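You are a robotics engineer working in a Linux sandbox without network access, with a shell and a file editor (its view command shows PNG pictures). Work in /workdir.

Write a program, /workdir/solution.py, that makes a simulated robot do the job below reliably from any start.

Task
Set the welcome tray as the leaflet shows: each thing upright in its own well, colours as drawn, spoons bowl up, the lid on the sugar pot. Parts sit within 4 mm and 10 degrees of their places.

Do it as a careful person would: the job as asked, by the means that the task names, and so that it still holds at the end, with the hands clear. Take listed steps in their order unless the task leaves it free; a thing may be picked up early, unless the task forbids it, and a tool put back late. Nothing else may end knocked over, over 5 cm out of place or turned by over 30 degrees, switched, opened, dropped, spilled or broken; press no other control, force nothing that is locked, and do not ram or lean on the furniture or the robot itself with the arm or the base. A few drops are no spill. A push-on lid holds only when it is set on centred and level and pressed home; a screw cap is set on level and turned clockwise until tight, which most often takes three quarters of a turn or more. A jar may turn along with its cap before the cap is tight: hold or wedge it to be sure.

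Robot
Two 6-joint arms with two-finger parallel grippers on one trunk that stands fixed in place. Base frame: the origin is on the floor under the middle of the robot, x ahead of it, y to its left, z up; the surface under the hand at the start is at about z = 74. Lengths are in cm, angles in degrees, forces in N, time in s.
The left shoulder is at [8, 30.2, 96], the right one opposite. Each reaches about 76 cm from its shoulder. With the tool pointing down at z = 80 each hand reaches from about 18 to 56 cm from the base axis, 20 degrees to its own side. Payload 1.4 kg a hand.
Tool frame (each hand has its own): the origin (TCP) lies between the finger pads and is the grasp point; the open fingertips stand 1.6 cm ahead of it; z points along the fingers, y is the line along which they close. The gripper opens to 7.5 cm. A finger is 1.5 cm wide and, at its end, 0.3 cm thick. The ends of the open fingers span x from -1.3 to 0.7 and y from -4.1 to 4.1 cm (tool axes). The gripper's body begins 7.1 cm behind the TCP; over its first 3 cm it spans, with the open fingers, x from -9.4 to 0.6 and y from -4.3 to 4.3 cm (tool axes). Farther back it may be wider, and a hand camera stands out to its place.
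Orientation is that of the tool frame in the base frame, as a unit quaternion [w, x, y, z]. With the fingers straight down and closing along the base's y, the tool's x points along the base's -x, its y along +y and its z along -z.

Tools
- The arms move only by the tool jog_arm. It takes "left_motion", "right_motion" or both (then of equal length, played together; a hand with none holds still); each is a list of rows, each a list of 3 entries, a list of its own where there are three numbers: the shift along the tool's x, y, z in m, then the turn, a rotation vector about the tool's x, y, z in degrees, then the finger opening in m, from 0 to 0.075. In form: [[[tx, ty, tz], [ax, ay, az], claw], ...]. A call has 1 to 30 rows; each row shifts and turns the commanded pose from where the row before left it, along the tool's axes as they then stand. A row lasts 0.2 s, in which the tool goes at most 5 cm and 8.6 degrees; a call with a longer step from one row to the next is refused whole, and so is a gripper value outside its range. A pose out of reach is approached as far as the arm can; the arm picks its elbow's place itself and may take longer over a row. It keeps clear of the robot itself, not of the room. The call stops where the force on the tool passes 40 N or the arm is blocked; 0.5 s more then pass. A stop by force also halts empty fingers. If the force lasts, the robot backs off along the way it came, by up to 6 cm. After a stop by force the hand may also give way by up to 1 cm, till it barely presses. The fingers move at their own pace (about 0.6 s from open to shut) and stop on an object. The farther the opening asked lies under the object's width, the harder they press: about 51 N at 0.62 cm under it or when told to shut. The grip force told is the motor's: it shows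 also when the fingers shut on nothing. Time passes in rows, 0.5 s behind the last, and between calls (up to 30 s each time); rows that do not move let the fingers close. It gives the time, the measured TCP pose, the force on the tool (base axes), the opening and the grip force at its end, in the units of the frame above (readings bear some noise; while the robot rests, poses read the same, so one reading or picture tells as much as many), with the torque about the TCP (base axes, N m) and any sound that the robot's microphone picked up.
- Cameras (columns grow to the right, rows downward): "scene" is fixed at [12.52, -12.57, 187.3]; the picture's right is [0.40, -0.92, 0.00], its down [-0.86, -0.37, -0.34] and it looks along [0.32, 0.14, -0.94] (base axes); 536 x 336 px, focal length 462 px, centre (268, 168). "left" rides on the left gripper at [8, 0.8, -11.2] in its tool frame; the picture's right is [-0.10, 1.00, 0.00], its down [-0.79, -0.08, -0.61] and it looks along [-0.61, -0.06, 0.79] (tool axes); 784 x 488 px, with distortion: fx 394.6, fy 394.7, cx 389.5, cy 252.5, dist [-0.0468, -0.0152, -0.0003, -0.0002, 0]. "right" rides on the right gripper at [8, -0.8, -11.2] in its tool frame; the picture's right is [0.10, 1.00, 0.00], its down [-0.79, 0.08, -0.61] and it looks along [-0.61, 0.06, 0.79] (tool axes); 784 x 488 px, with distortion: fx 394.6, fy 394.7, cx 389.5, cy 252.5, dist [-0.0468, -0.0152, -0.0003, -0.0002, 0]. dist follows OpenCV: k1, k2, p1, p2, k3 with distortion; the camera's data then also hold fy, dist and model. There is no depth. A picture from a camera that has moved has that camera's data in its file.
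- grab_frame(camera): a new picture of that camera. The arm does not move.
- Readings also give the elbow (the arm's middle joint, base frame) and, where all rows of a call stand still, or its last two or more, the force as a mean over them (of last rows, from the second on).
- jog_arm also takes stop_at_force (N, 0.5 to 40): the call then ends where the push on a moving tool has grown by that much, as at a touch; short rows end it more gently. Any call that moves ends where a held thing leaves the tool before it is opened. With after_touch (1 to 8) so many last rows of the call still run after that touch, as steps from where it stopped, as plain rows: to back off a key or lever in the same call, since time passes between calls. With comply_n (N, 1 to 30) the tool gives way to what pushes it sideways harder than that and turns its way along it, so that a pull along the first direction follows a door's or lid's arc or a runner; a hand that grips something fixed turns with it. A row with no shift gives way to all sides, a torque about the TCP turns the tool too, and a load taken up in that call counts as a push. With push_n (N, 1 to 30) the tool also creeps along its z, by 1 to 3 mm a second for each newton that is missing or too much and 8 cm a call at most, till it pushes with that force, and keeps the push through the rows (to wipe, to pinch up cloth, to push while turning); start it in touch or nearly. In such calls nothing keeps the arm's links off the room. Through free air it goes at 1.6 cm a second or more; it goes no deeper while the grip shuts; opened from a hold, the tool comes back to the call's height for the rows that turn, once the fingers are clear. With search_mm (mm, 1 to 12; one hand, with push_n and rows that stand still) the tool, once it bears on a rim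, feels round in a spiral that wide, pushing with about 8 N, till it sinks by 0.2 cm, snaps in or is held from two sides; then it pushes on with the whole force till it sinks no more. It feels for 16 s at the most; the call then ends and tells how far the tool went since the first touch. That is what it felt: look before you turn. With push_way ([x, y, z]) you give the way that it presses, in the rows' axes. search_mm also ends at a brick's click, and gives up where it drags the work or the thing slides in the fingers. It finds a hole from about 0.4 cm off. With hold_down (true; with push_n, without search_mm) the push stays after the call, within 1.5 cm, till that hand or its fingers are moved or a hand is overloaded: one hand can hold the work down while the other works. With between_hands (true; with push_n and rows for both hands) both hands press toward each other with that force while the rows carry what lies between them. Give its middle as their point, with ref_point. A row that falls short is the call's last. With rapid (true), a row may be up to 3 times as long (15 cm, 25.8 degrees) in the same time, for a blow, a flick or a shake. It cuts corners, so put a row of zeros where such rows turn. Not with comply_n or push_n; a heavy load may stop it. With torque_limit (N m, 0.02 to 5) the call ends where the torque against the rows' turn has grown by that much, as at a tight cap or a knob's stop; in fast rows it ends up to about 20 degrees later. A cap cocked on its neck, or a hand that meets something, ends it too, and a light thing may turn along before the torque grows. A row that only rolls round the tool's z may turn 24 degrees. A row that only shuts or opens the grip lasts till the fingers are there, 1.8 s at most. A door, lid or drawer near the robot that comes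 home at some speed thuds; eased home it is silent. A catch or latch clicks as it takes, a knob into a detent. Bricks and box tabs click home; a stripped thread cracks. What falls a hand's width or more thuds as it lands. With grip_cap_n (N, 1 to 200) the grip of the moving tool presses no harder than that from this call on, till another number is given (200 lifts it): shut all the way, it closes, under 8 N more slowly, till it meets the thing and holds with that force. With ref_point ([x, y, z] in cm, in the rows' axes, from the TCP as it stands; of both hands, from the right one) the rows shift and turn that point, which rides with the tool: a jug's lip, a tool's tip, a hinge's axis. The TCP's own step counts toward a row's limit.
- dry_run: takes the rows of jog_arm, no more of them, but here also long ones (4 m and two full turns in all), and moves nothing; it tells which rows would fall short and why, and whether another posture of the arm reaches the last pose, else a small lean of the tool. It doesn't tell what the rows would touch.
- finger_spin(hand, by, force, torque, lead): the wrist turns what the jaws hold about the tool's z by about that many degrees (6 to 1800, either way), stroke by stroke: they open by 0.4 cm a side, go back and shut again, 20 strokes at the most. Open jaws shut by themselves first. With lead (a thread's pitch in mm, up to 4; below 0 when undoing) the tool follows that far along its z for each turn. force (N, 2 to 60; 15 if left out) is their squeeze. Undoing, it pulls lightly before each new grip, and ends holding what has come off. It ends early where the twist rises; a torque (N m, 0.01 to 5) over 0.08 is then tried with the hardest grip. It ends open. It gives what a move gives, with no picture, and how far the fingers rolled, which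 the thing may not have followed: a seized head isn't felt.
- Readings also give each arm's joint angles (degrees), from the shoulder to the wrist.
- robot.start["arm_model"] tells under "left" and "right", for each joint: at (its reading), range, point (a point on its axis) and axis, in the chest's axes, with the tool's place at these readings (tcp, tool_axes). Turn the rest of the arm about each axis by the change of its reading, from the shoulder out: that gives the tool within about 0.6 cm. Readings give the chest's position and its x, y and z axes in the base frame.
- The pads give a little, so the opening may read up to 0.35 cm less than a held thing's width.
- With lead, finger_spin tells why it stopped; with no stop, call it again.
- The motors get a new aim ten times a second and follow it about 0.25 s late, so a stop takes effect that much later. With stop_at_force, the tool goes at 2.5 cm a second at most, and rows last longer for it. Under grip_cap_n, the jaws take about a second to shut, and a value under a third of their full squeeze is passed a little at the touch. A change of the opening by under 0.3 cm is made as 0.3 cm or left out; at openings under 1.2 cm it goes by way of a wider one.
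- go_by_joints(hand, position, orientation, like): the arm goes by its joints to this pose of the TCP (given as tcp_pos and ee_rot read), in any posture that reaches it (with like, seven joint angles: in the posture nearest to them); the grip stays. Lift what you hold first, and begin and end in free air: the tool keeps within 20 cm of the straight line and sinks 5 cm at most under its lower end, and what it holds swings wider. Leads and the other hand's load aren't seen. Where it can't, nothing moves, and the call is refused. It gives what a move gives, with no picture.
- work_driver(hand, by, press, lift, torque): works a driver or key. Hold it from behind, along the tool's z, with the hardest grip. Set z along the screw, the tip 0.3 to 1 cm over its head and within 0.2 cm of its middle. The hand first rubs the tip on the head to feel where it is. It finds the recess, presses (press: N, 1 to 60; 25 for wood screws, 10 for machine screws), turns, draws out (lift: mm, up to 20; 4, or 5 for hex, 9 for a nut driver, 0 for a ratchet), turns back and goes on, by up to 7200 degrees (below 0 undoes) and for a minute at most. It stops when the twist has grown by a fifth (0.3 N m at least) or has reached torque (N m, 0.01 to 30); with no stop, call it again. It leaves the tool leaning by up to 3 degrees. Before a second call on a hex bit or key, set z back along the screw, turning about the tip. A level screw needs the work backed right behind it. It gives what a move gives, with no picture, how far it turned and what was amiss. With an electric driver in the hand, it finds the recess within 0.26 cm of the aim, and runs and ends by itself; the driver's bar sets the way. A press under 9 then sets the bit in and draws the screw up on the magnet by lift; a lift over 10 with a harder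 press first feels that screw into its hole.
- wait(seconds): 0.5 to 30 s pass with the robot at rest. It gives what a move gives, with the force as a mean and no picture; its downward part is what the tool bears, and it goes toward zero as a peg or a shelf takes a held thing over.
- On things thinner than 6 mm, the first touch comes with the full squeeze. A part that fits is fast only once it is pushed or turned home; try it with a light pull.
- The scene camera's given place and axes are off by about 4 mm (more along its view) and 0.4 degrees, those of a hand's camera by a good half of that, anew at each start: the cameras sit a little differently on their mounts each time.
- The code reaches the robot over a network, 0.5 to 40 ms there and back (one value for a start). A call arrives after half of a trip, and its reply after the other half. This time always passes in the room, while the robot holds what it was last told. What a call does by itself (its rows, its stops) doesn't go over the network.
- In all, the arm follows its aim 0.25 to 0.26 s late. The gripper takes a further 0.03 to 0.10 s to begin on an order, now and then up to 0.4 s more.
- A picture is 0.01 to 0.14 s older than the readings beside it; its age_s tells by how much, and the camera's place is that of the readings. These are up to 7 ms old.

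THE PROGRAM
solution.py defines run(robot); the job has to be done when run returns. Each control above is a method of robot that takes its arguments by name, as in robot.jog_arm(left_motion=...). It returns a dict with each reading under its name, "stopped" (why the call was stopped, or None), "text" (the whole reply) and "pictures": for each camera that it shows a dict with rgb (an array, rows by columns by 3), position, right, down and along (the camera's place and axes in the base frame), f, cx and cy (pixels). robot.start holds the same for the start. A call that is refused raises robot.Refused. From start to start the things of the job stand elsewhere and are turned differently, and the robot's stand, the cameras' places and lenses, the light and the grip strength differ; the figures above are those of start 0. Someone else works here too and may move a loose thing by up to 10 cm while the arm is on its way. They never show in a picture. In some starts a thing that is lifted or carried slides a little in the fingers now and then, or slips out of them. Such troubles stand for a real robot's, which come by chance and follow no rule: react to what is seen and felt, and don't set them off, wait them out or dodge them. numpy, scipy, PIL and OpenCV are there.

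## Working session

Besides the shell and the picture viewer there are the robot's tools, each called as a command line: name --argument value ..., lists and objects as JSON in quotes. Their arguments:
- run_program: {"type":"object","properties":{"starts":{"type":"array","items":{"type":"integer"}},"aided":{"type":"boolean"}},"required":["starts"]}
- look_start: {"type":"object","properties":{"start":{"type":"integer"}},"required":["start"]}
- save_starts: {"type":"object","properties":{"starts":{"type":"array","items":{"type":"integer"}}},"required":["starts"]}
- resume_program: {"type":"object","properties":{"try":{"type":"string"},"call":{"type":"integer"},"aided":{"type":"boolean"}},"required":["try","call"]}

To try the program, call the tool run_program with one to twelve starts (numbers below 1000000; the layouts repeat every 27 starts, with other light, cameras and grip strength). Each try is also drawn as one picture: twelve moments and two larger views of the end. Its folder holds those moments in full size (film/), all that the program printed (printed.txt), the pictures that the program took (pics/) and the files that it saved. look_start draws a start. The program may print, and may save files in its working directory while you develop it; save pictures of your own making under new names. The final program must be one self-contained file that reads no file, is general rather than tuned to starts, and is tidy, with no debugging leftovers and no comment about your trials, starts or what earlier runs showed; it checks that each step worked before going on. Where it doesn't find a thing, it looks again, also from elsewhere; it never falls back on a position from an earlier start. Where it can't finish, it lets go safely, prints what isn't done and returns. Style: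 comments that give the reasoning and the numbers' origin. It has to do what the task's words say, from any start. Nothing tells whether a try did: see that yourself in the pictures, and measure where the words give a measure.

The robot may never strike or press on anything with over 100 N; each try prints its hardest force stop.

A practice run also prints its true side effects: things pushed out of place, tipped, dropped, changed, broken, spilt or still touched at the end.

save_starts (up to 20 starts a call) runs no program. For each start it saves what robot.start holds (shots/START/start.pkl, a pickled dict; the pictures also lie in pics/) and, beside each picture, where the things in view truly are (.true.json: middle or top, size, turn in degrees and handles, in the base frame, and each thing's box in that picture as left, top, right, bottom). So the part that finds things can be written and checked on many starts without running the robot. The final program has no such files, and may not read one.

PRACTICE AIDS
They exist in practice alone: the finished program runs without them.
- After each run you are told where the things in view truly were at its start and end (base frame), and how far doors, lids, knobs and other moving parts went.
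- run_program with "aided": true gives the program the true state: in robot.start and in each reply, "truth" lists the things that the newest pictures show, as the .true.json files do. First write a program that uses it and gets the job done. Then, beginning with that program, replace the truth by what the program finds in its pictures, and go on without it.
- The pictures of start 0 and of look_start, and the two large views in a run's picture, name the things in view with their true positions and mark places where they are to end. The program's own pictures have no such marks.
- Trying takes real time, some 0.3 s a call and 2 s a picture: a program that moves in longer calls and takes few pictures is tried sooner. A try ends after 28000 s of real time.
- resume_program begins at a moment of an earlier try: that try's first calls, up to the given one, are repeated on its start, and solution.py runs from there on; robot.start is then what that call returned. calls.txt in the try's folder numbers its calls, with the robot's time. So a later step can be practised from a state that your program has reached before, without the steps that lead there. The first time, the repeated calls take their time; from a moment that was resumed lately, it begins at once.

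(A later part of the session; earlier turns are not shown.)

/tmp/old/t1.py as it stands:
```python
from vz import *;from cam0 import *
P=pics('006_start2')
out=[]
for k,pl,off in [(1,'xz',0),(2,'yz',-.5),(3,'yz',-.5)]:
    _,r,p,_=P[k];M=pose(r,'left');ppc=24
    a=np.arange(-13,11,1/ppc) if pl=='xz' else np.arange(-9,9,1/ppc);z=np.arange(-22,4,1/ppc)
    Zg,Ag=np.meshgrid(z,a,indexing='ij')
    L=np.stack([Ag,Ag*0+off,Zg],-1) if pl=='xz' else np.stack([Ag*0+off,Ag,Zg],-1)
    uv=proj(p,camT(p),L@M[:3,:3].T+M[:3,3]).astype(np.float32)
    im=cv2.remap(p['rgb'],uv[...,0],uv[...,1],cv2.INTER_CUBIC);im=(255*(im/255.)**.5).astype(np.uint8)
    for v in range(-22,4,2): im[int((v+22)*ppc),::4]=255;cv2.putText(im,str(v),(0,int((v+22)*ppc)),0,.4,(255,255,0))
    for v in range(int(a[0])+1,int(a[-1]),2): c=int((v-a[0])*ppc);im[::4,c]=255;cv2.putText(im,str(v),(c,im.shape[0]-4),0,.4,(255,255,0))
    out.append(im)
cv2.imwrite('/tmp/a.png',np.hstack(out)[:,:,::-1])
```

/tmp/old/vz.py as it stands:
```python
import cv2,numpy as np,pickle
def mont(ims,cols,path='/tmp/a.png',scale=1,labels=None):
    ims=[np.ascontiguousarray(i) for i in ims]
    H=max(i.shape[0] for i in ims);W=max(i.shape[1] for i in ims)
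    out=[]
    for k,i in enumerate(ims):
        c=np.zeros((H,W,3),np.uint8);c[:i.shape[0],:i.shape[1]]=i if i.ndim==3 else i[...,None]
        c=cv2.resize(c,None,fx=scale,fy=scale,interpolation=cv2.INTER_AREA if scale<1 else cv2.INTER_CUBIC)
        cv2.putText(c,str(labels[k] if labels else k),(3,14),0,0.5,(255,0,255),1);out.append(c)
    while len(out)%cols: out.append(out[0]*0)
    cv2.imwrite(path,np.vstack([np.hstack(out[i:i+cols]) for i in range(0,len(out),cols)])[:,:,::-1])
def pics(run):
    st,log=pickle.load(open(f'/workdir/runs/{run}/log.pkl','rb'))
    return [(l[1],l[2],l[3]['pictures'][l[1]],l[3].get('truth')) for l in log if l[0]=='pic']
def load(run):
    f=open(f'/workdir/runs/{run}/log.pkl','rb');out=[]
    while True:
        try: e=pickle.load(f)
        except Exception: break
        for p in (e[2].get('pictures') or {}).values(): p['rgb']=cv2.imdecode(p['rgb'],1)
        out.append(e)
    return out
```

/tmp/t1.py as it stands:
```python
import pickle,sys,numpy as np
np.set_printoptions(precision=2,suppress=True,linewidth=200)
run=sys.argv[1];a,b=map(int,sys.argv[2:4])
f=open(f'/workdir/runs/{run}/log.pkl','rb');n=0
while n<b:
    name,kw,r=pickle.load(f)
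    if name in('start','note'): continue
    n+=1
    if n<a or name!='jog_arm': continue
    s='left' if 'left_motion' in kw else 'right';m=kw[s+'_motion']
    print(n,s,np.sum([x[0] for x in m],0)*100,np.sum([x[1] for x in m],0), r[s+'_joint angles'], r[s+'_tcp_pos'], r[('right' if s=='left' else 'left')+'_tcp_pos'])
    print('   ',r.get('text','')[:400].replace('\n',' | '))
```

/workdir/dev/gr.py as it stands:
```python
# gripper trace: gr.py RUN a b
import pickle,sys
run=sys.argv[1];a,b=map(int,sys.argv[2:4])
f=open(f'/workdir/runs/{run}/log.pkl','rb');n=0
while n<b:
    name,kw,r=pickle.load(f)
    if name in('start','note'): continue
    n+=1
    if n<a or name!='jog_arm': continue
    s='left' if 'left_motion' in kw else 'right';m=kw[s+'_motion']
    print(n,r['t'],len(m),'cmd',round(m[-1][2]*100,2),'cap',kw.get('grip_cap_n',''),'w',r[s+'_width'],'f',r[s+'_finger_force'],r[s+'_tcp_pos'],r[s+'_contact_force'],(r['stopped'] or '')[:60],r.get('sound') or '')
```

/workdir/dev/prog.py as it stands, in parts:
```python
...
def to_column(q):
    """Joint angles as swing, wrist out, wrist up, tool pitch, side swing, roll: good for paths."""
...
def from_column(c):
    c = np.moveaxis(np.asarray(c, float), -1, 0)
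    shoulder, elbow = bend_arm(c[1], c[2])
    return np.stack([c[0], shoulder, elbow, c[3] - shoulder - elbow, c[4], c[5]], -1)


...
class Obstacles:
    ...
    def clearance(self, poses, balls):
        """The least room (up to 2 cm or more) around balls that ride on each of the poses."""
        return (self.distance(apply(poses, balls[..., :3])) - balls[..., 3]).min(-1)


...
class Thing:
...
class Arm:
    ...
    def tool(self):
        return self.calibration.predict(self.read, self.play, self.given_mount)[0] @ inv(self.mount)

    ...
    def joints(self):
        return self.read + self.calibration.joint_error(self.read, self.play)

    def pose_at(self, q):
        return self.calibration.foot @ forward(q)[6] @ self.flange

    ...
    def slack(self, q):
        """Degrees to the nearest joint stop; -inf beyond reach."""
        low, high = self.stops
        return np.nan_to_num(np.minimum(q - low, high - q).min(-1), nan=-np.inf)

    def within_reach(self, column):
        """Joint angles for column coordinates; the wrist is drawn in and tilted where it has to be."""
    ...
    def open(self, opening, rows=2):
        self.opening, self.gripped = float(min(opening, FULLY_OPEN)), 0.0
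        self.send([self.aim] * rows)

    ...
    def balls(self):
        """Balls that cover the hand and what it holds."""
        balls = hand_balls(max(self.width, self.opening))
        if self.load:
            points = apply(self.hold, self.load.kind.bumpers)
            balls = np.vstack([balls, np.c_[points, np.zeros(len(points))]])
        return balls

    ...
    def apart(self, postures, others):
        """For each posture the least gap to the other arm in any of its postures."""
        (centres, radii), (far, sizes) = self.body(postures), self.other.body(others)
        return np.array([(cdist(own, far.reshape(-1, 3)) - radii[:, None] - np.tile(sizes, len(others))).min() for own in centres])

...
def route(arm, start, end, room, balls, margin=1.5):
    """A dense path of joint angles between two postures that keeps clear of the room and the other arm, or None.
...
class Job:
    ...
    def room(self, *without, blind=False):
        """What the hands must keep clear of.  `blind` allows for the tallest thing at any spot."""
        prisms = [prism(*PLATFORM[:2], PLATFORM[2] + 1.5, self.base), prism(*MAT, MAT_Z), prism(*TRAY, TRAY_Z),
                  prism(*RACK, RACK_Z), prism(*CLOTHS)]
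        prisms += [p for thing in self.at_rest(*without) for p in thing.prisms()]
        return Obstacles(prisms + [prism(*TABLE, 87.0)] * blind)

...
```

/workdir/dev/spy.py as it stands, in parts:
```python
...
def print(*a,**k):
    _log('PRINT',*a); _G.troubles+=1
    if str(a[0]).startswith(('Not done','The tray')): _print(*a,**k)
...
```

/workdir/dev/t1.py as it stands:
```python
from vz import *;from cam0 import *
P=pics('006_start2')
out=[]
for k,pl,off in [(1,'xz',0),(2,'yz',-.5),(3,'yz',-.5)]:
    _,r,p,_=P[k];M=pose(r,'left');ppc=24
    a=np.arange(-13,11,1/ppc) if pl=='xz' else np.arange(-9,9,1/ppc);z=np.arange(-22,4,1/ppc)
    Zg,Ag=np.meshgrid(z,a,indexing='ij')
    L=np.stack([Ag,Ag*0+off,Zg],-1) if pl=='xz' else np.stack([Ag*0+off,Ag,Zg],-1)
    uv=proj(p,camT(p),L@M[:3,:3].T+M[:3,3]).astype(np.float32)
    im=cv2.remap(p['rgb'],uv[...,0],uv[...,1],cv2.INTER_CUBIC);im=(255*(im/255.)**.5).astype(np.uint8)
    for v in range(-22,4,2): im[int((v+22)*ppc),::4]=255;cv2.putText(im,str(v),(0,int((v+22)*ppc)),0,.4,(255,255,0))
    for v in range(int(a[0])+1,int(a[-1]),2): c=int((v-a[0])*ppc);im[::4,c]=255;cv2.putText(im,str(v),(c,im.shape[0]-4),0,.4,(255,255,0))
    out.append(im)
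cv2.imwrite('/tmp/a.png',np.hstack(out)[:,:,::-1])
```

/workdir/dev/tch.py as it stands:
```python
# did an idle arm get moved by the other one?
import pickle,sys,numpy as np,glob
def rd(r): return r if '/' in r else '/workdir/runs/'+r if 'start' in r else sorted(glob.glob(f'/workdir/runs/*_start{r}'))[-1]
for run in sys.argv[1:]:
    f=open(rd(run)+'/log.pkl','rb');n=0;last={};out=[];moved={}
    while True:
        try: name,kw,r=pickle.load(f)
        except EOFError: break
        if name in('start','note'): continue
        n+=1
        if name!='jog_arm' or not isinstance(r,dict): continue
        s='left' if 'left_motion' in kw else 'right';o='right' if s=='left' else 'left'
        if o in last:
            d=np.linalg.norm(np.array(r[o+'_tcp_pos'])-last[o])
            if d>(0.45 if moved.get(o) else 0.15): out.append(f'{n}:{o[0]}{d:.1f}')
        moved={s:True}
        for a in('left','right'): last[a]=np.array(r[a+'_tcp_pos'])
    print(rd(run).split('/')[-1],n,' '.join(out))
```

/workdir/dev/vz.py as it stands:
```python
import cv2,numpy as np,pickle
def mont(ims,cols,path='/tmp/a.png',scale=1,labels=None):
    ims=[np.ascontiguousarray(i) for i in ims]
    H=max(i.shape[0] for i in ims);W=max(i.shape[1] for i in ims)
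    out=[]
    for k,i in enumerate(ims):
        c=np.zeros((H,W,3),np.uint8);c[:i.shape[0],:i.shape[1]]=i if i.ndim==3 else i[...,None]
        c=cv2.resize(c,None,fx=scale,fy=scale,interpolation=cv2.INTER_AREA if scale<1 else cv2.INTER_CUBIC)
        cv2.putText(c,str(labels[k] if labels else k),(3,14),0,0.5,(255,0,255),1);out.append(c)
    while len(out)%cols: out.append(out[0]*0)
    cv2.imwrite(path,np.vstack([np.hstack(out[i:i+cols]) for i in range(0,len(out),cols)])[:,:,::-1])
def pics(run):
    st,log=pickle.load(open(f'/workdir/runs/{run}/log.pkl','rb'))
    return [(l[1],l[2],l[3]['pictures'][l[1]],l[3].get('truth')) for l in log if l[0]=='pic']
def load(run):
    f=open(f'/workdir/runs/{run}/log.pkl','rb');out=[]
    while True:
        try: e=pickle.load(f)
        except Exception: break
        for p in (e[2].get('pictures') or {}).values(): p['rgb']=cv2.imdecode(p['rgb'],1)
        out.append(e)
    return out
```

run_program --starts '[0,14,26,12]' --aided true

```text
start 0: the program ran to its end; ended at 1383 s after 954 calls; force stops 0; side effects: none; picture: runs/033_start0/film.png
truly, at the start (base frame, cm): blue tea carton middle [56.5, 20.9, 78.4], turned -90.0 degrees; green tea carton middle [55.4, 39.9, 78.4], turned -62.0 degrees; yellow tea carton middle [57.5, 31.0, 78.4], turned 46.0 degrees; shortbread packet middle [50.0, 37.3, 79.0], turned 103.0 degrees; shortbread packet middle [37.7, 38.1, 79.0], turned -109.0 degrees; small milk bottle middle [49.1, 19.3, 79.8], turned 12.0 degrees; mini red jam jar middle [37.1, 30.8, 77.4], turned -89.0 degrees; mini orange jam jar middle [37.4, 21.0, 77.4], turned 172.0 degrees; mini purple jam jar middle [42.6, 31.9, 77.4], turned -2.0 degrees; gold coffee capsule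 middle [32.7, 39.7, 76.7], turned 13.0 degrees; teal coffee capsule middle [44.0, 38.2, 76.7], turned 156.0 degrees; gold coffee capsule middle [50.5, 29.0, 76.7], turned 73.0 degrees; teal coffee capsule middle [28.8, 25.6, 76.7], turned 153.0 degrees; blue rimmed cup middle [28.7, -0.2, 78.1], turned -80.0 degrees; coffee spoon middle [57.4, -25.2, 80.9], turned -90.0 degrees; blue rimmed cup middle [43.5, -42.6, 78.1], turned -129.0 degrees
truly, at the end (base frame, cm): blue tea carton middle [54.3, 11.6, 79.0], turned -90.0 degrees; green tea carton middle [54.3, 5.9, 79.0], turned -89.0 degrees; yellow tea carton middle [54.3, 0.1, 79.0], turned 90.0 degrees; shortbread packet middle [54.3, -6.2, 79.6], turned 90.0 degrees; shortbread packet middle [54.3, -10.6, 79.6], turned -90.0 degrees; small milk bottle middle [54.2, -16.7, 80.4], turned -15.0 degrees; mini red jam jar middle [47.5, 11.7, 78.2], turned 136.0 degrees; mini orange jam jar middle [47.4, 5.6, 78.2], turned -8.0 degrees; mini purple jam jar middle [47.5, -0.8, 78.2], turned -104.0 degrees; gold coffee capsule middle [40.6, 12.7, 77.7], turned -171.0 degrees; teal coffee capsule middle [40.6, -2.2, 77.7], turned 105.0 degrees; gold coffee capsule middle [40.7, 2.6, 77.7], turned 47.0 degrees; teal coffee capsule middle [40.7, 7.6, 77.7], turned 68.0 degrees; blue rimmed cup middle [39.8, -16.5, 79.1], turned 180.0 degrees; coffee spoon middle [47.9, -13.9, 81.0], turned -90.0 degrees; blue rimmed cup middle [39.8, -8.4, 79.1], turned -179.0 degrees
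The tray is set.

start 14: the program ran to its end; ended at 1390 s after 956 calls; force stops 0; side effects: none; picture: runs/033_start14/film.png
truly, at the start (base frame, cm): blue tea carton middle [53.3, 16.9, 78.4], turned 113.0 degrees; green tea carton middle [55.2, 32.2, 78.4], turned -67.0 degrees; yellow tea carton middle [53.1, 25.2, 78.4], turned -100.0 degrees; shortbread packet middle [48.5, 31.0, 79.0], turned -90.0 degrees; shortbread packet middle [44.8, 30.3, 79.0], turned -44.0 degrees; small milk bottle middle [45.0, 14.5, 79.8], turned -109.0 degrees; mini red jam jar middle [43.5, 23.0, 77.4], turned 93.0 degrees; mini orange jam jar middle [32.1, -1.4, 77.4], turned 117.0 degrees; mini purple jam jar middle [34.1, 31.5, 77.4], turned 5.0 degrees; gold coffee capsule middle [28.0, 32.9, 76.7], turned 56.0 degrees; teal coffee capsule middle [38.1, 22.4, 76.7], turned -174.0 degrees; gold coffee capsule middle [38.4, 15.3, 76.7], turned 89.0 degrees; teal coffee capsule middle [27.9, 12.1, 76.7], turned -133.0 degrees; blue rimmed cup middle [30.4, -13.5, 78.1], turned 4.0 degrees; coffee spoon middle [57.4, -30.2, 80.9], turned -90.0 degrees; blue rimmed cup middle [48.2, -31.7, 78.1], turned -7.0 degrees
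truly, at the end (base frame, cm): blue tea carton middle [54.3, 6.6, 79.0], turned 90.0 degrees; green tea carton middle [54.3, 0.9, 79.0], turned -90.0 degrees; yellow tea carton middle [54.3, -4.9, 79.0], turned -90.0 degrees; shortbread packet middle [54.2, -15.4, 79.6], turned -90.0 degrees; shortbread packet middle [54.3, -11.1, 79.6], turned -91.0 degrees; small milk bottle middle [54.3, -21.7, 80.4], turned -124.0 degrees; mini red jam jar middle [47.5, 6.7, 78.2], turned 22.0 degrees; mini orange jam jar middle [47.5, 0.5, 78.2], turned 159.0 degrees; mini purple jam jar middle [47.5, -5.7, 78.2], turned 33.0 degrees; gold coffee capsule middle [40.6, -2.4, 77.7], turned -79.0 degrees; teal coffee capsule middle [40.7, 2.7, 77.7], turned 10.0 degrees; gold coffee capsule middle [40.7, 7.6, 77.7], turned -77.0 degrees; teal coffee capsule middle [40.7, -7.4, 77.7], turned -145.0 degrees; blue rimmed cup middle [39.8, -13.4, 79.1], turned 180.0 degrees; coffee spoon middle [47.5, -18.9, 81.0], turned -90.0 degrees; blue rimmed cup middle [39.8, -21.4, 79.1], turned 178.0 degrees
The tray is set.

start 26: the program ran to its end; ended at 815 s after 521 calls; force stops 0; side effects: none; picture: runs/033_start26/film.png
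truly, at the start (base frame, cm): blue tea carton middle [56.5, 10.9, 78.4], turned -90.0 degrees; green tea carton middle [57.4, 28.9, 78.4], turned 156.0 degrees; yellow tea carton middle [59.4, 17.8, 78.4], turned 62.0 degrees; shortbread packet middle [35.5, 21.4, 79.0], turned 81.0 degrees; shortbread packet middle [52.2, 29.0, 79.0], turned -124.0 degrees; small milk bottle middle [47.2, 11.7, 79.8], turned 86.0 degrees; mini red jam jar middle [40.4, 23.9, 77.4], turned -19.0 degrees; mini orange jam jar middle [31.7, -4.1, 77.4], turned -118.0 degrees; mini purple jam jar middle [47.2, 19.9, 77.4], turned -43.0 degrees; gold coffee capsule middle [29.7, 25.7, 76.7], turned -166.0 degrees; teal coffee capsule middle [28.6, 3.9, 76.7], turned 36.0 degrees; gold coffee capsule middle [46.7, 28.4, 76.7], turned 88.0 degrees; teal coffee capsule middle [36.7, 12.7, 76.7], turned -41.0 degrees; blue rimmed cup middle [31.1, -18.7, 78.1], turned -101.0 degrees; coffee spoon middle [57.4, -35.2, 80.9], turned -90.0 degrees; blue rimmed cup middle [29.6, -32.8, 78.1], turned 10.0 degrees
truly, at the end (base frame, cm): blue tea carton middle [54.3, 1.7, 79.0], turned -90.0 degrees; green tea carton middle [54.2, -4.0, 79.0], turned 90.0 degrees; yellow tea carton middle [54.3, -9.8, 79.0], turned 90.0 degrees; shortbread packet middle [54.3, -16.1, 79.6], turned 90.0 degrees; shortbread packet middle [54.2, -20.4, 79.6], turned -90.0 degrees; small milk bottle middle [47.2, 11.7, 79.8], turned 86.0 degrees; mini red jam jar middle [40.4, 23.9, 77.4], turned -19.0 degrees; mini orange jam jar middle [31.7, -4.1, 77.4], turned -118.0 degrees; mini purple jam jar middle [47.2, 19.9, 77.4], turned -43.0 degrees; gold coffee capsule middle [29.7, 25.7, 76.7], turned -166.0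 degrees; teal coffee capsule middle [28.6, 3.9, 76.7], turned 36.0 degrees; gold coffee capsule middle [46.7, 28.4, 76.7], turned 88.0 degrees; teal coffee capsule middle [36.7, 12.7, 76.7], turned -41.0 degrees; blue rimmed cup middle [31.1, -18.7, 78.1], turned -101.0 degrees; coffee spoon middle [57.4, -35.2, 80.9], turned -90.0 degrees; coffee spoon middle [57.4, -40.0, 80.9], turned -90.0 degrees
aborted

start 12: the program ran to its end; ended at 2000 s after 1323 calls; force stops 0; side effects: none; picture: runs/033_start12/film.png
truly, at the start (base frame, cm): blue tea carton middle [51.5, 0.9, 78.4], turned -90.0 degrees; green tea carton middle [54.8, 18.0, 78.4], turned 96.0 degrees; yellow tea carton middle [53.6, 12.5, 78.4], turned -166.0 degrees; shortbread packet middle [45.8, 20.4, 79.0], turned -95.0 degrees; shortbread packet middle [27.9, 12.2, 79.0], turned 114.0 degrees; small milk bottle middle [45.4, 0.9, 79.8], turned 0.0 degrees; mini red jam jar middle [35.7, 12.6, 77.4], turned -163.0 degrees; mini orange jam jar middle [33.2, 6.1, 77.4], turned -54.0 degrees; mini purple jam jar middle [31.6, 24.8, 76.0], turned 4.0 degrees; gold coffee capsule middle [22.7, 14.7, 76.7], turned 129.0 degrees; teal coffee capsule middle [19.2, -8.5, 75.5], turned 107.0 degrees; gold coffee capsule middle [31.7, -0.8, 76.7], turned -78.0 degrees; teal coffee capsule middle [25.1, 0.5, 76.7], turned -105.0 degrees; blue rimmed cup middle [21.7, -18.3, 78.0], turned -5.0 degrees; coffee spoon middle [52.4, -45.2, 80.9], turned -90.0 degrees; blue rimmed cup middle [36.1, -68.1, 77.3], turned -62.0 degrees
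truly, at the end (base frame, cm): blue tea carton middle [49.3, -8.2, 79.0], turned -90.0 degrees; green tea carton middle [49.3, -14.2, 79.0], turned -90.0 degrees; yellow tea carton middle [49.3, -19.9, 79.0], turned -89.0 degrees; shortbread packet middle [49.3, -30.6, 79.6], turned 90.0 degrees; shortbread packet middle [49.2, -26.2, 79.6], turned 90.0 degrees; small milk bottle middle [49.4, -36.8, 80.4], turned -102.0 degrees; mini red jam jar middle [42.5, -8.3, 78.2], turned -168.0 degrees; mini orange jam jar middle [42.4, -14.5, 78.2], turned 110.0 degrees; mini purple jam jar middle [42.5, -20.7, 78.2], turned -155.0 degrees; gold coffee capsule middle [35.6, -17.4, 77.7], turned -99.0 degrees; teal coffee capsule middle [35.7, -22.4, 77.7], turned -94.0 degrees; gold coffee capsule middle [35.6, -7.4, 77.7], turned 109.0 degrees; teal coffee capsule middle [35.7, -12.4, 77.7], turned -124.0 degrees; blue rimmed cup middle [34.9, -28.3, 79.1], turned -179.0 degrees; coffee spoon middle [42.8, -33.9, 81.0], turned -90.0 degrees; blue rimmed cup middle [34.9, -36.5, 79.1], turned 179.0 degrees
The tray is set.
```

```bash
cd /workdir/dev; python sm.py -q 0 14 26 12; python tch.py 0 14 26 12
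```

```text
## 033_start0  954 END cpu 177
155 yellow tea: L24w4.6 >24spot r L36w2.2 >36 ** True yellow tea c0.40 s0.93 d0.08 err[ 0.05 -0.04 0. ] tilt 1/0
## 033_start14  956 END cpu 178
119 green tea: L36w2.2 ! the right arm fell short; ! the green tea does not go down there; >36spot R36w2.2 >36 * True green tea c0.52 s0.95 d0.01 err[ 0.01 -0.04 -0.01] tilt 1/0
729 teal capsule 1: L0w3.4 ! the teal capsule had to be looked at from elsewhere; S L-0w3.4 >-0 True teal capsule 1 c0.57 s0.99 d0.14 err[ 0.  0.03 -0.01] tilt 0/0
## 033_start26  521 END cpu 120
85 blue tea: L36w4.6 >36 *False ! the blue tea does not go down there; >34spot L24w4.6 >24 * True blue tea c0.55 s0.81 d0.16 err[-0.09 0.03 -0.01] tilt 0/0
392 shortbread 1: R36w1.6 >36 slid None >35 True shortbread 1 c0.53 s0.91 d0.07 err[-0.05 0.02 0. ] tilt 1/0
452 shortbread 2: L24w3.0 >24spot R24w1.6 >24 ! the left arm finds no way to its side; ! the left arm finds no way to its side; True shortbread 2 c0.62 s0.93 d0.09 err[ 0.07 -0.01 -0.03] tilt 1/0
521 milk: ! the left arm finds no way to its side; ! the left arm finds no way to its side; ! the left arm finds no way to its side; ! the left arm finds no way to its side; ! the left arm finds no way to its side; ! the left arm finds no way to its side; ! the left arm finds no way to its side; ! the left arm finds no way to its side; ! the left arm finds no way to its side; ! the left arm finds no way to its side; ! the left arm finds no way to its side; ! the left arm finds no way to its side;  521 ABORT
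## 033_start12 1323 END cpu 283
269 shortbread 2: R46w1.6 ! the fingers met something at the shortbread; S L24w3.0 >24spot R-0w1.6 >-0 * True shortbread 2 c0.33 s0.89 d0.16 err[-0.07 0.11 0.04] tilt 0/0
528 purple jam: L-30w4.0 >60spot R54w4.0 ! the purple jam had to be looked at from elsewhere; R-34w4.0 ! the purple jam is not where it was; S R24w4.0 >24 True purple jam c0.44 s0.68 d0.48 err[-0.07 0.02 0.04] tilt 1/0
909 teal capsule 2: r L-6w3.4 ! the teal capsule is not where it was; S ! nothing found that can be moved there; S R-22w3.4 >62 *****False ! the teal capsule does not go down there; r r >63spot slid None >11spot R-38w3.4 ! the fingers met something at the teal capsule; S L6w3.4 >6spot L-38w3.4 >46 ** True teal capsule 2 c0.47 s0.85 d0.11 err[-0.  0.04 0.01] tilt 1/0
1232 cup 2: R23w5.7 ! the right arm does not reach there; R4w5.7 >24spot R24w5.7 >24 ! The tray is set.; True cup 2 c0.23 s0.63 d0.07 err[-0.1  0.06 0.07] tilt 1/0
033_start0 954 
033_start14 956 
033_start26 521 102:l0.5 201:l0.6 272:r0.5
033_start12 1323 
```

View /workdir/runs/033_start0/film.png

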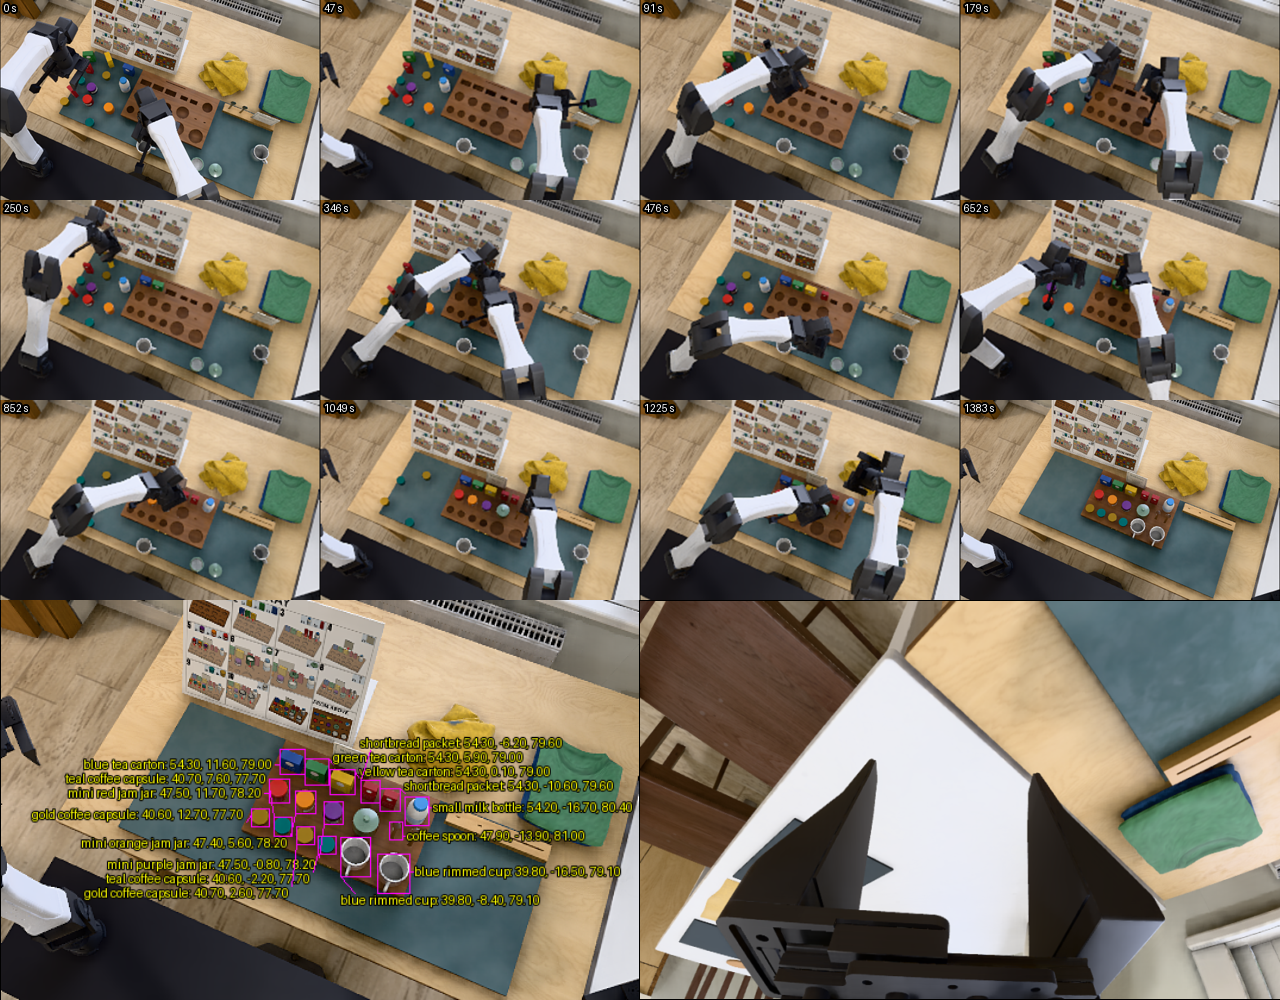

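```bash
cd /workdir/dev; ls ../runs/033_start26 | grep -v job_ | tr '\n' ' '; echo; awk '$1>=500 && $1<=521' ../runs/033_start26/log.txt | cut -c1-170 | head -40; echo; awk '$1>=119 && $1<=145' ../runs/033_start14/log.txt | cut -c1-170 | grep -v glide
```

```text
calls.txt film film.png log.pkl log.txt pics printed.txt solution.py 
 503   witness dist 35 angle 82 slant 61 cpu 1.4
 503  PUT [ 6.05 -8.   75.8 ] 1.6 lean 24 [  8.  56. -31.  62.  24. -82.]
 504   pic 117 right 289/0.83 d0.09,0.08
 505   pic 118 left 372/0.84 d0.01,0.03
 505   load  s0.81 w1.52 dh [-0.05  0.01 -0.18  0.24 -0.07  0.12] foot [ 5.98 -8.02 79.77] err[ 0.03  0.01 -0.03] tilt 0/0
 506    glide [ 0.08  0.02 -1.37] miss [-0.04 -0.03 -0.41] 0.4 [ 5.97 -8.05 77.99]
 507    glide [ 0.04  0.03 -0.09] miss [ 0.07 -0.01  0.12] 0.4 [ 6.14 -7.97 78.02]
 508    glide [-0.07  0.01 -0.37] miss [-0.08 -0.11 -0.3 ] 0.6 [ 5.92 -8.14 77.35]
 509    glide [ 0.08  0.11 -0.45] miss [0.13 0.1  0.31] 0.6 [ 6.22 -7.89 77.21]
 510    glide [-0.13 -0.1  -0.5 ] miss [ 0.03 -0.07 -0.08] 0.1 [ 6.09 -8.06 76.63]
 511    glide [-0.03  0.07 -1.  ] miss [0.02 0.08 0.21] 0.3 [ 6.08 -7.93 75.84]
 512    glide [-0.02 -0.08 -0.5 ] miss [0.03 0.04 0.43] 0.1 [ 6.09 -7.96 75.77]
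 513   pic 119 right 223/0.86 d0.03,0.07
 514   pic 120 left 354/0.84 d0.00,0.01
 514   load  s0.96 w1.52 dh [-0.02  0.   -0.    0.03  0.08 -0.04] foot [ 6.03 -7.96 75.78] err[ 0.08 -0.02 -0.02] tilt 0/0
 514  DOWN True [-0.02  0.04 -0.02]
 517    glide [0.01 0.   3.  ] miss [ 0.09 -0.    0.19] 0.1 
 519   pic 121 right 308/0.88 d0.01,0.02
 520   pic 122 left 354/0.83 d0.01,0.01
 520   confirm shortbread True shortbread 2 c0.62 s0.93 d0.09 [ 6.12 -7.94 79.57] err[ 0.07 -0.01 -0.03] tilt 1/0
 520 PRINT shortbread 2: the left arm finds no way to its side
 520 PRINT the left arm finds no way to its side
 521 ===== milk cpu 115
 521 PRINT milk: the left arm finds no way to its side
 521 PRINT the left arm finds no way to its side
 521 PRINT milk: the left arm finds no way to its side
 521 PRINT the left arm finds no way to its side
 521 PRINT milk: the left arm finds no way to its side
 521 PRINT the left arm finds no way to its side
 521 PRINT milk: the left arm finds no way to its side
 521 PRINT the left arm finds no way to its side
 521 PRINT milk: the left arm finds no way to its side
 521 PRINT the left arm finds no way to its side
 521 PRINT milk: the left arm finds no way to its side
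 521 PRINT the left arm finds no way to its side
 521 ABORT
 521 END cpu 120

 119 ===== green tea cpu 60
 121 PICK green tea left [ 7.02 39.72 78.4 ] lean 36 w2.2 site [0.  0.  4.6] [ 11.  51. -16.  47. -35.  76.]
 124   pic 35 left 272/0.83 d0.06,0.10
 124   confirm green tea True  c0.71 s0.93 d0.06  err[ 0.03  0.04 -0.  ] tilt 0/0
 124   confirm shortbread True  c0.63 s0.94 d0.03  err[-0.05  0.05 -0.01] tilt 0/0
 124   confirm shortbread True  c0.67 s0.85 d0.06  err[0.  0.1 0. ] tilt 0/0
 124   confirm yellow tea True  c0.78 s0.98 d0.11  err[-0.02  0.    0.  ] tilt 0/0
 127   pic 36 left 205/0.86 d0.01,0.04
 127   confirm green tea True  c0.81 s0.88 d0.02  err[ 0.04  0.03 -0.01] tilt 0/0
 127   confirm shortbread True  c0.77 s0.94 d0.01  err[-0.03  0.06 -0.01] tilt 0/0
 127   confirm shortbread True  c0.78 s0.91 d0.04  err[ 0.    0.07 -0.01] tilt 0/0
 127   confirm yellow tea True  c0.84 s0.98 d0.01  err[-0.01  0.01 -0.  ] tilt 0/0
 132   shut (20.0,) 2.11 17.3
 137 PRINT the right arm fell short
 138 PRINT the green tea does not go down there
 144   witness dist 32 angle 90 slant 55 cpu 1.2
 144  PUT [-18.6   0.6  75.2] 0 lean 36 [-52.  29.  26.   5. -22.  32.]
 145   pic 37 right 283/0.74 d0.11,0.19
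```

```bash
cd /workdir/dev; cat > st.py <<'E'
# offline restore of a saved job
import pickle,sys,numpy as np,cv2
sys.path.insert(0,'/workdir/dev')
import prog as P
np.set_printoptions(precision=2,suppress=True,linewidth=200)
def job(run,n):
    s=pickle.load(open(f'/workdir/runs/{run}/log.pkl','rb'))[2]
    s['pictures']={k:{**v,'rgb':cv2.imdecode(v['rgb'],1)} for k,v in s['pictures'].items()}
    class R:
        start=s; Refused=KeyError
        def dry_run(self,**k): return {'text':''}
    J=P.Job(R()); S=pickle.load(open(f'/workdir/runs/{run}/job_{n}.pk','rb'))
    J.base,J.rng,J.last_seen=S['base'],S['rng'],S['last']
    J.things=[P.Thing(n,p,s) for n,p,s,d in S['things']]
    for a,(c,f,l) in zip(J.arms,S['arms']):
        a.calibration.__dict__.update(c); a.__dict__.update(f); a.lens.__dict__.update(l)
    return J
E
cat > /tmp/t2.py <<'E'
from st import *
J=job('033_start26',521)
r,l=J.arms
for a in J.arms: print(a.name,a.joints,P.to_column(a.joints),a.tool[:3,3],a.slack(a.joints))
print(l.apart(l.joints[None],r.joints[None]))
end=P.from_column([50,27,27,80,0,0])
t=np.linspace(0,1,12)[:,None]
path=l.within_reach(P.to_column(l.joints)+(P.to_column(end)-P.to_column(l.joints))*t)
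print(l.apart(path,r.joints[None]),J.room().clearance(l.pose_at(path),l.balls()),l.slack(path))
print(P.route(r,r.joints,end*(-1,1,1,1,1,1),J.room(),r.balls()) is not None)
E
OMP_NUM_THREADS=1 PYTHONPATH=. python /tmp/t2.py; python /tmp/t1.py 033_start14 133 139 | grep -v "^    t"; python /tmp/t1.py 033_start26 100 103 | grep -v "^    t"
```

```text
133 left [-2.22  0.03 -2.63] [-0.04  0.06  0.16] [-11.9, 48.5, 0.0, 70.7, 51.2, 51.5, -73.1] [55.08, 33.09, 83.83] [25.66, -53.4, 98.88]
135 left [-23.85  -9.14  19.21] [15.83  0.14 17.26] [23.8, 61.0, 0.0, 45.6, 55.4, 53.6, -58.1] [53.72, 1.5, 84.93] [25.65, -53.4, 98.88]
137 right [-26.87  55.8   -8.77] [   2.04  -48.4  -101.44] [55.3, 16.2, 0.0, 98.0, 31.0, 124.7, -20.3] [38.88, -1.32, 97.82] [53.74, 1.49, 84.98]
138 left [-2.05 -0.2  -2.48] [ 0.08 -0.12  0.14] [23.7, 60.2, 0.0, 41.0, 60.7, 53.6, -58.2] [53.7, 1.62, 87.72] [38.88, -1.32, 97.82]
100 left [ 1.   -9.2  -2.26] [-0.49  0.09 -0.2 ] [33.6, 49.8, 0.0, 67.1, 32.7, 108.0, 27.8] [53.94, 2.01, 84.76] [24.18, -52.01, 99.03]
102 right [-19.58  35.3   16.02] [ -38.07  -35.78 -131.59] [21.2, -1.8, 0.0, 127.2, 22.8, 64.8, -63.4] [37.96, -13.8, 91.54] [53.91, 2.2, 84.3]Traceback (most recent call last):
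  File "/tmp/t2.py", line 1, in <module>
    from st import *
  File "/workdir/dev/st.py", line 2, in <module>
    import pickle,sys,numpy as np,cv2
ModuleNotFoundError: No module named 'cv2'
```

```bash
cd /workdir/dev; OMP_NUM_THREADS=1 PYTHONPATH=.:$PYTHONPATH python /tmp/t2.py; cat > /tmp/t3.py <<'E'
import pickle,sys,numpy as np
run=sys.argv[1];ns=list(map(int,sys.argv[2:]))
f=open(f'/workdir/runs/{run}/log.pkl','rb');n=0
while n<max(ns):
    name,kw,r=pickle.load(f)
    if name in('start','note'): continue
    n+=1
    if n in ns: print(n,name,{k:len(v) if isinstance(v,list) else v for k,v in kw.items()},r['text'][:1500].replace('\n',' | '))
E
python /tmp/t3.py 033_start14 136 137
```

```text
right [  7.97  55.57 -47.84  79.43  23.66 -81.61] [  7.97  46.86  17.57  87.16  23.66 -81.61] [ 6.25 -8.35 90.09] 4.015568904053623
left [ -55.45   41.75  -29.22   73.69   17.53 -103.18] [ -55.45   42.8    20.24   86.22   17.53 -103.18] [-15.09   3.94  92.07] 10.309537133842085
[5.37]
[ 5.37 10.64 13.29 18.87 24.52 30.43 36.69 42.9  48.86 50.59 50.88 51.13] [2. 2. 2. 2. 2. 2. 2. 2. 2. 2. 2. 2.] [10.31 12.2  13.71 14.91 15.84 16.53 16.98 17.23 17.28 17.13 16.79 16.26]
True
136 dry_run {'right_motion': 30} every row is in reach
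137 jog_arm {'right_motion': 23} t: 228.7 | left_tcp_pos: [53.74, 1.49, 84.98] | left_ee_rot: [0.233, 0.651, 0.677, -0.25] | left_contact_force: [-1.4, 0.8, 0.9] | left_moment: [0.0, 0.02, 0.01] | left_width: 2.11 | left_finger_force: 17.0 | left_joint angles: [23.8, 61.0, 0.0, 45.6, 55.4, 53.7, -58.0] | left_elbow: [29.01, 19.9, 108.79] | right_tcp_pos: [38.88, -1.32, 97.82] | right_ee_rot: [0.358, -0.488, 0.774, -0.186] | right_contact_force: [0.1, 1.2, -0.3] | right_moment: [0.02, 0.03, -0.02] | right_width: 7.5 | right_finger_force: 0.2 | right_joint angles: [55.3, 16.2, 0.0, 98.0, 31.0, 124.7, -20.3] | right_elbow: [11.3, -22.31, 121.4] | right hand out of reach, approached as far as the arm can: row 21 (row 21: the arm would meet the other arm; short by 1.5 cm and 0.0 degrees) | right joints allow a turn about the tool's z of: [140.0, 0.0] | chest position: [0.01, 0.0, 96.0] | chest axes: [[1.0, 0.0, 0.0], [0.0, 1.0, 0.0], [0.0, 0.0, 1.0]]
```

```bash
cd /workdir/dev; awk '$1>=97 && $1<=165' ../runs/033_start26/log.txt | cut -c1-150 | grep -v " pic " | head -70; python gr.py 033_start26 99 104;  python gr.py 033_start26 199 203
```

```text
  97   shut (20.0,) 4.48 15.4
  98    glide [0. 0. 3.] miss [-0.09 -0.01 -0.16] 0.6 [ 8.06 23.36 77.72]
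 102   witness dist 37 angle 56 slant 69 cpu 1.4
 102  PUT [ 6.05 14.2  75.8 ] 1.6 lean 36 [-34.  54. -20.  26.  18. -29.]
 104   load  s0.58 w4.48 dh [ 0.06  0.03  0.19 -0.17 -0.69 -0.08] foot [ 6.13 14.54 79.11] err[-0.04  0.04 -0.49] tilt 1/1
 105    glide [-0.05 -0.3  -0.7 ] miss [-0.    0.07 -0.31] 0.6 [ 5.99 14.25 78.08]
 106    glide [ 0.   -0.07 -0.19] miss [0.02 0.02 0.14] 0.5 [ 6.11 14.25 78.05]
 107    glide [-0.02 -0.02 -0.39] miss [-0.02 -0.08 -0.24] 0.5 [ 5.99 14.11 77.41]
 108    glide [ 0.02  0.08 -0.51] miss [-0.02  0.13 -0.18] 0.4 [ 6.03 14.37 76.72]
 109    glide [ 0.02 -0.13 -1.  ] miss [-0.07  0.04 -0.25] 0.4 [ 5.95 14.26 75.46]
 110    glide [ 0.07 -0.04 -0.5 ] miss [-0.    0.01  0.3 ] 0.3 [ 6.07 14.21 75.26]
 111    glide [ 0.   -0.01 -0.5 ] miss [0.01 0.02 0.5 ] 0.1 [ 6.07 14.22 75.26]
 113   load  s0.74 w4.48 dh [0.   0.01 0.01 0.17 0.17 0.11] foot [ 6.11 14.21 75.31] err[-0.04  0.13 -0.49] tilt 0/0
 114    glide [0.   0.   3.89] miss [-0.09  0.08 -0.25] 0.4 [ 6.01 14.31 78.95]
 116   load  s0.55 w4.48 dh [-0.03 -0.02  0.03  0.11 -1.46  0.12] foot [ 6.18 14.25 78.99] err[-0.04  0.07 -0.52] tilt 1/1
 117    glide [-0.01 -0.04 -0.57] miss [-0.12 -0.06  0.2 ] 0.4 [ 5.93 14.12 78.6 ]
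 118    glide [ 0.12  0.06 -0.7 ] miss [ 0.18 -0.12  0.27] 0.5 [ 6.27 14.08 78.18]
 119    glide [-0.18  0.12 -0.52] miss [-0.15  0.06 -0.42] 0.3 [ 5.87 14.25 77.23]
 120    glide [ 0.15 -0.06 -0.33] miss [ 0.11 -0.06  0.13] 0.2 [ 6.16 14.15 77.03]
 121    glide [-0.11  0.06 -0.5 ] miss [ 0.2  -0.14  0.44] 0.5 [ 6.29 14.05 76.98]
 122    stir 0.39999999999999997 [ 6.05 14.13 76.53]
 123    glide [-0.    0.05 -1.  ] miss [0.03 0.01 0.05] 0.2 [ 6.06 14.22 75.57]
 124    glide [-0.03 -0.01 -0.5 ] miss [-0.01 -0.04  0.21] 0.3 [ 6.04 14.16 75.28]
 125    glide [ 0.01  0.04 -0.5 ] miss [0.02 0.01 0.49] 0.1 [ 6.08 14.21 75.27]
 127   load  s0.83 w4.48 dh [-0.   -0.    0.01  0.23  0.23  0.19] foot [ 6.13 14.24 75.34] err[-0.01  0.07 -0.46] tilt 0/2
 128    glide [0.   0.   3.86] miss [ 0.02 -0.01 -0.05] 0.2 [ 6.14 14.24 79.15]
 130   load  s0.64 w4.48 dh [ 0.01  0.01  0.   -0.06 -0.04 -0.19] foot [ 6.17 14.25 79.18] err[-0.05  0.07 -0.52] tilt 0/2
 131    glide [-0.16 -0.04 -0.79] miss [0.11 0.07 0.28] 0.4 [ 6.18 14.29 78.68]
 132    glide [-0.11 -0.07 -0.78] miss [-0.04 -0.01  0.07] 0.1 [ 6.02 14.18 77.97]
 133    glide [ 0.04  0.01 -0.32] miss [ 0.19 -0.05  0.2 ] 0.4 [ 6.26 14.13 77.85]
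 134    glide [-0.19  0.05 -0.95] miss [-0.1   0.05 -0.19] 0.2 [ 5.94 14.26 76.71]
 135    glide [ 0.1  -0.05 -1.  ] miss [-0.01  0.02  0.18] 0.2 [ 6.03 14.24 75.89]
 136    glide [ 0.01 -0.02 -0.5 ] miss [-0.03  0.03  0.05] 0.1 [ 6.02 14.23 75.44]
 137    glide [ 0.03 -0.03 -0.5 ] miss [ 0.   -0.01  0.34] 0.3 [ 6.08 14.18 75.28]
 138    glide [-0.    0.01 -0.5 ] miss [ 0.03 -0.03  0.5 ] 0.2 [ 6.09 14.16 75.28]
 140   load  s0.86 w4.48 dh [ 0.01 -0.   -0.02  0.2   0.44  0.18] foot [ 6.12 14.17 75.33] err[-0.02  0.11 -0.47] tilt 0/1
 141    glide [0.   0.   3.87] miss [-0.17  0.09 -0.4 ] 0.3 [ 5.92 14.28 78.8 ]
 143   load  s0.61 w4.48 dh [ 0.02  0.   -0.01  0.09 -0.75  0.14] foot [ 6.01 14.26 78.81] err[-0.04  0.08 -0.49] tilt 0/2
 144    glide [ 0.05 -0.05 -0.4 ] miss [ 0.1  -0.02  0.2 ] 0.7 [ 6.2  14.17 78.61]
 145    glide [-0.1   0.02 -0.7 ] miss [-0.08  0.03 -0.1 ] 0.3 [ 5.95 14.23 77.8 ]
 146    glide [ 0.08 -0.03 -0.15] miss [-0.15  0.1  -0.12] 0.7 [ 5.85 14.34 77.52]
 147    glide [ 0.15 -0.1  -0.63] miss [-0.04 -0.02  0.03] 0.3 [ 5.99 14.18 76.93]
 148    glide [ 0.04  0.02 -0.5 ] miss [ 0.    0.04 -0.01] 0.2 [ 6.06 14.25 76.42]
 149    glide [-0.   -0.04 -1.  ] miss [ 0.04 -0.02 -0.03] 0.2 [ 6.08 14.19 75.39]
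 150    glide [-0.04  0.02 -0.5 ] miss [ 0.04 -0.05  0.43] 0.2 [ 6.09 14.16 75.32]
 152   load  s0.84 w4.48 dh [-0.03 -0.01  0.02  0.17  0.64  0.11] foot [ 6.12 14.16 75.34] err[ 0.01  0.08 -0.46] tilt 1/2
 153    glide [0.   0.   3.86] miss [-0.06  0.08 -0.39] 0.3 [ 6.05 14.25 78.8 ]
 155   load  s0.60 w4.48 dh [-0.   -0.01  0.01  0.08 -0.34  0.15] foot [ 6.11 14.17 78.83] err[-0.01  0.09 -0.47] tilt 1/2
 156    glide [-0.11  0.04 -0.43] miss [ 0.04  0.01 -0.07] 0.1 [ 6.09 14.2  78.33]
 157    glide [-0.04 -0.01 -0.43] miss [ 0.06 -0.03  0.19] 0.3 [ 6.14 14.16 78.1 ]
 158    glide [-0.06  0.03 -0.44] miss [-0.02  0.04 -0.03] 0.2 [ 6.01 14.23 77.62]
 159    glide [ 0.02 -0.04 -0.72] miss [ 0.05  0.15 -0.09] 0.6 [ 6.07 14.39 76.81]
 160    glide [-0.05 -0.15 -1.  ] miss [ 0.   -0.09 -0.24] 0.2 [ 6.06 14.11 75.57]
 161    glide [-0.    0.09 -0.5 ] miss [ 0.03 -0.    0.21] 0.2 [ 6.09 14.2  75.28]
 162    glide [-0.03  0.   -0.5 ] miss [ 0.05 -0.02  0.47] 0.3 [ 6.12 14.17 75.25]
 164   load  s0.86 w4.48 dh [-0.01 -0.    0.01  0.21  0.12  0.09] foot [ 6.17 14.16 75.29] err[ 0.02  0.1  -0.51] tilt 0/1
 165    glide [0.   0.   3.91] miss [-0.05  0.04  0.02] 0.4 [ 6.1  14.22 79.22]
 165  DOWN False [0.05 0.02 3.42]
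 165 PRINT the blue tea does not go down there
100 185.4 7 cmd 0.0 cap  w 4.48 f 15.7 [53.94, 2.01, 84.76] [4.2, -2.8, -0.1]  
102 192.8 26 cmd 7.5 cap  w 7.5 f 0.0 [37.96, -13.8, 91.54] [0.2, -0.4, 1.0]  
199 323.7 12 cmd 0.0 cap  w 4.48 f 15.8 [53.62, 1.82, 84.44] [12.4, -7.5, -0.4]  
201 329.3 18 cmd 7.5 cap  w 7.5 f 0.0 [47.71, -15.99, 91.42] [0.5, 0.0, 1.0]  
```

```bash
cd /workdir/dev; awk '$1>=85 && $1<=104' ../runs/033_start26/log.txt | cut -c1-150 | grep -v confirm; sed -n 1,60p ov.py | head -50
```

```text
  85   pic 26 left 283/0.92 d0.09,0.16
  85 mount [-0.05 -0.17 -0.01] [ 0.09  0.53 -0.17 -0.96  0.18 -0.83  0.    0.05 -0.01  0.1   0.19 -0.   -0.1  -0.01  0.01 -0.   -0.01  0.   -0.56 -0.2
  85  found spoon spoon 3 [  9.25 -22.72  80.94] c0.00 s0.00 err[-0.    0.01  0.04] tilt 1/1
  85  found spoon spoon 4 [  9.2  -27.51  80.99] c0.00 s0.00 err[-0.05 -4.78  0.09] tilt 1/1
  85  found card card 2 [  8.89 -36.73  80.82] c0.00 s0.00 
  85  found shortbread  [-12.67  33.89  79.01] c0.88 s0.97 err[-0.02  0.02  0.01] tilt 0/0
  85  found gold capsule  [-1.49 40.89 76.67] c0.89 s0.88 err[-0.04  0.02 -0.03] tilt 0/0
  85  found gold capsule  [-18.48  38.16  76.67] c0.89 s0.89 err[-0.03 -0.01 -0.03] tilt 0/0
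  85  found blue tea  [ 8.33 23.41 78.4 ] c0.82 s0.95 err[-0.02  0.04  0.  ] tilt 0/0
  85  found teal capsule  [-11.47  25.18  76.69] c0.87 s0.88 err[-0.02  0.01 -0.01] tilt 0/0
  85  found teal capsule  [-19.57  16.41  76.67] c0.78 s0.87 err[-0.02  0.04 -0.03] tilt 0/0
  85  found shortbread  [ 4.04 41.5  78.99] c0.72 s0.93 err[-0.01  0.03 -0.01] tilt 0/0
  85  found red jam  [-7.83 36.37 77.4 ] c0.83 s0.76 err[-0.08 -0.    0.  ] tilt 0/0
  85  found orange jam  [-16.47   8.41  77.37] c0.74 s0.78 err[-0.02  0.04 -0.03] tilt 0/0
  85  found milk  [-0.97 24.19 79.82] c0.58 s0.95 err[-0.02  0.02  0.02] tilt 0/0
  85  found lid  [ -4.25 -42.36  76.57] c0.63 s0.85 
  85  found cup  [-16.84  -5.2   78.17] c0.58 s0.76 err[ 0.01 -0.    0.07] tilt 0/0
  85  found pot  [ -4.43 -32.66  77.21] c0.48 s0.79 
  85  found green tea  [ 9.24 41.4  78.4 ] c0.51 s0.95 err[-0.01  0.03  0.  ] tilt 0/0
  85  found cup  [-19.56 -20.46  78.17] c0.50 s0.71 err[0.03 0.03 0.07] tilt 0/0
  85  found purple jam  [-1.01 32.38 77.41] c0.45 s0.66 err[-0.06  0.01  0.01] tilt 0/0
  85  found yellow tea  [11.24 30.3  78.42] c0.56 s0.91 err[-0.01  0.03  0.02] tilt 0/0
  85 ===== blue tea cpu 60
  87 PICK blue tea left [ 8.33 23.41 78.4 ] lean 36 w4.6 site [0.  0.  4.6] [-23.  49.  -8.  16.  12. -19.]
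  90   pic 27 left 78/0.89 d0.06,0.08
  93   pic 28 left 82/0.90 d0.04,0.01
  94    glide [-0.08  0.04 -0.77] miss [-0.02  0.01  0.06] 0.1 
  95    glide [ 0.02 -0.01 -2.59] miss [-0.03  0.04 -0.02] 0.4 
  96    glide [ 0.03 -0.04 -0.78] miss [-0.03  0.01 -0.01] 0.3 
  97   shut (20.0,) 4.48 15.4
  98    glide [0. 0. 3.] miss [-0.09 -0.01 -0.16] 0.6 [ 8.06 23.36 77.72]
 102   witness dist 37 angle 56 slant 69 cpu 1.4
 102  PUT [ 6.05 14.2  75.8 ] 1.6 lean 36 [-34.  54. -20.  26.  18. -29.]
 103   pic 29 right 253/0.88 d0.05,0.06
 104   pic 30 left 145/0.87 d0.05,0.08
 104   load  s0.58 w4.48 dh [ 0.06  0.03  0.19 -0.17 -0.69 -0.08] foot [ 6.13 14.54 79.11] err[-0.04  0.04 -0.49] tilt 1/1
# ov.py RUN pic[:name[:radius]] ...   overlays of believed outlines
from prog import *
import vz,sys,glob
from cache import frames,pic
def draw(f,name=None,R=None,n=480,marks=True):
    v=View(pic(f),f["pose"]);T=[Thing(a,p) for a,p,_ in f['things']];T+=[Thing(a,p) for a,p,_ in f['first'] if a not in [t.name for t in T]]
    if name:
        th=min([t for t in T if t.name.startswith(name)],key=lambda t:np.linalg.norm(t.centre-v.eye))
        u=v.project(th.centre);R=(R or th.kind.size*1.3)*v.lens.focal[0]/((th.centre-v.eye)@v.pose[:3,2]);k=n/2/R;size=(n,n)
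    else: u=np.array([392,244]);k=1;size=(784,488)
    o=np.array(size)/2
    im=cv2.warpAffine(v.rgb,np.array([[k,0,o[0]-k*u[0]],[0,k,o[1]-k*u[1]]]),size,flags=cv2.INTER_CUBIC)
    bl=[b for t in T for b in t.blockers(0)]
    if marks:
      for t in T:
        for p in (v.project(outline(t.kind,t.pose,v,FIXED+[b for o2 in T if o2 is not t for b in o2.blockers(0)])[0])-u)*k+o: cv2.circle(im,tuple(int(round(x)) for x in p),int(k>1.5),(255,0,255),-1)
      P=LANDMARKS[LANDMARKS[:,9]==0,:3];P=P[v.sees(P,bl)]
      for p in (v.project(P)-u)*k+o: cv2.circle(im,tuple(int(round(x)) for x in p),int(k>1.5),(0,255,255),-1)
    return im[::-1,::-1]
if __name__=='__main__':
    F=frames(sys.argv[1]);ims=[];lab=[]
    for a in sys.argv[2:]:
        p=a.lstrip('-').split(':');ims.append(draw(F[int(p[0])],p[1] if len(p)>1 else None,float(p[2]) if len(p)>2 else None,marks=a[0]!='-'));lab.append(a)
    vz.mont(ims,min(len(ims),3 if ims[0].shape[1]<500 else 2),labels=lab)
```

```bash
cd /workdir/dev; OMP_NUM_THREADS=1 python ov.py 033_start26 27 28 29 30
```

```text
(no output)
```

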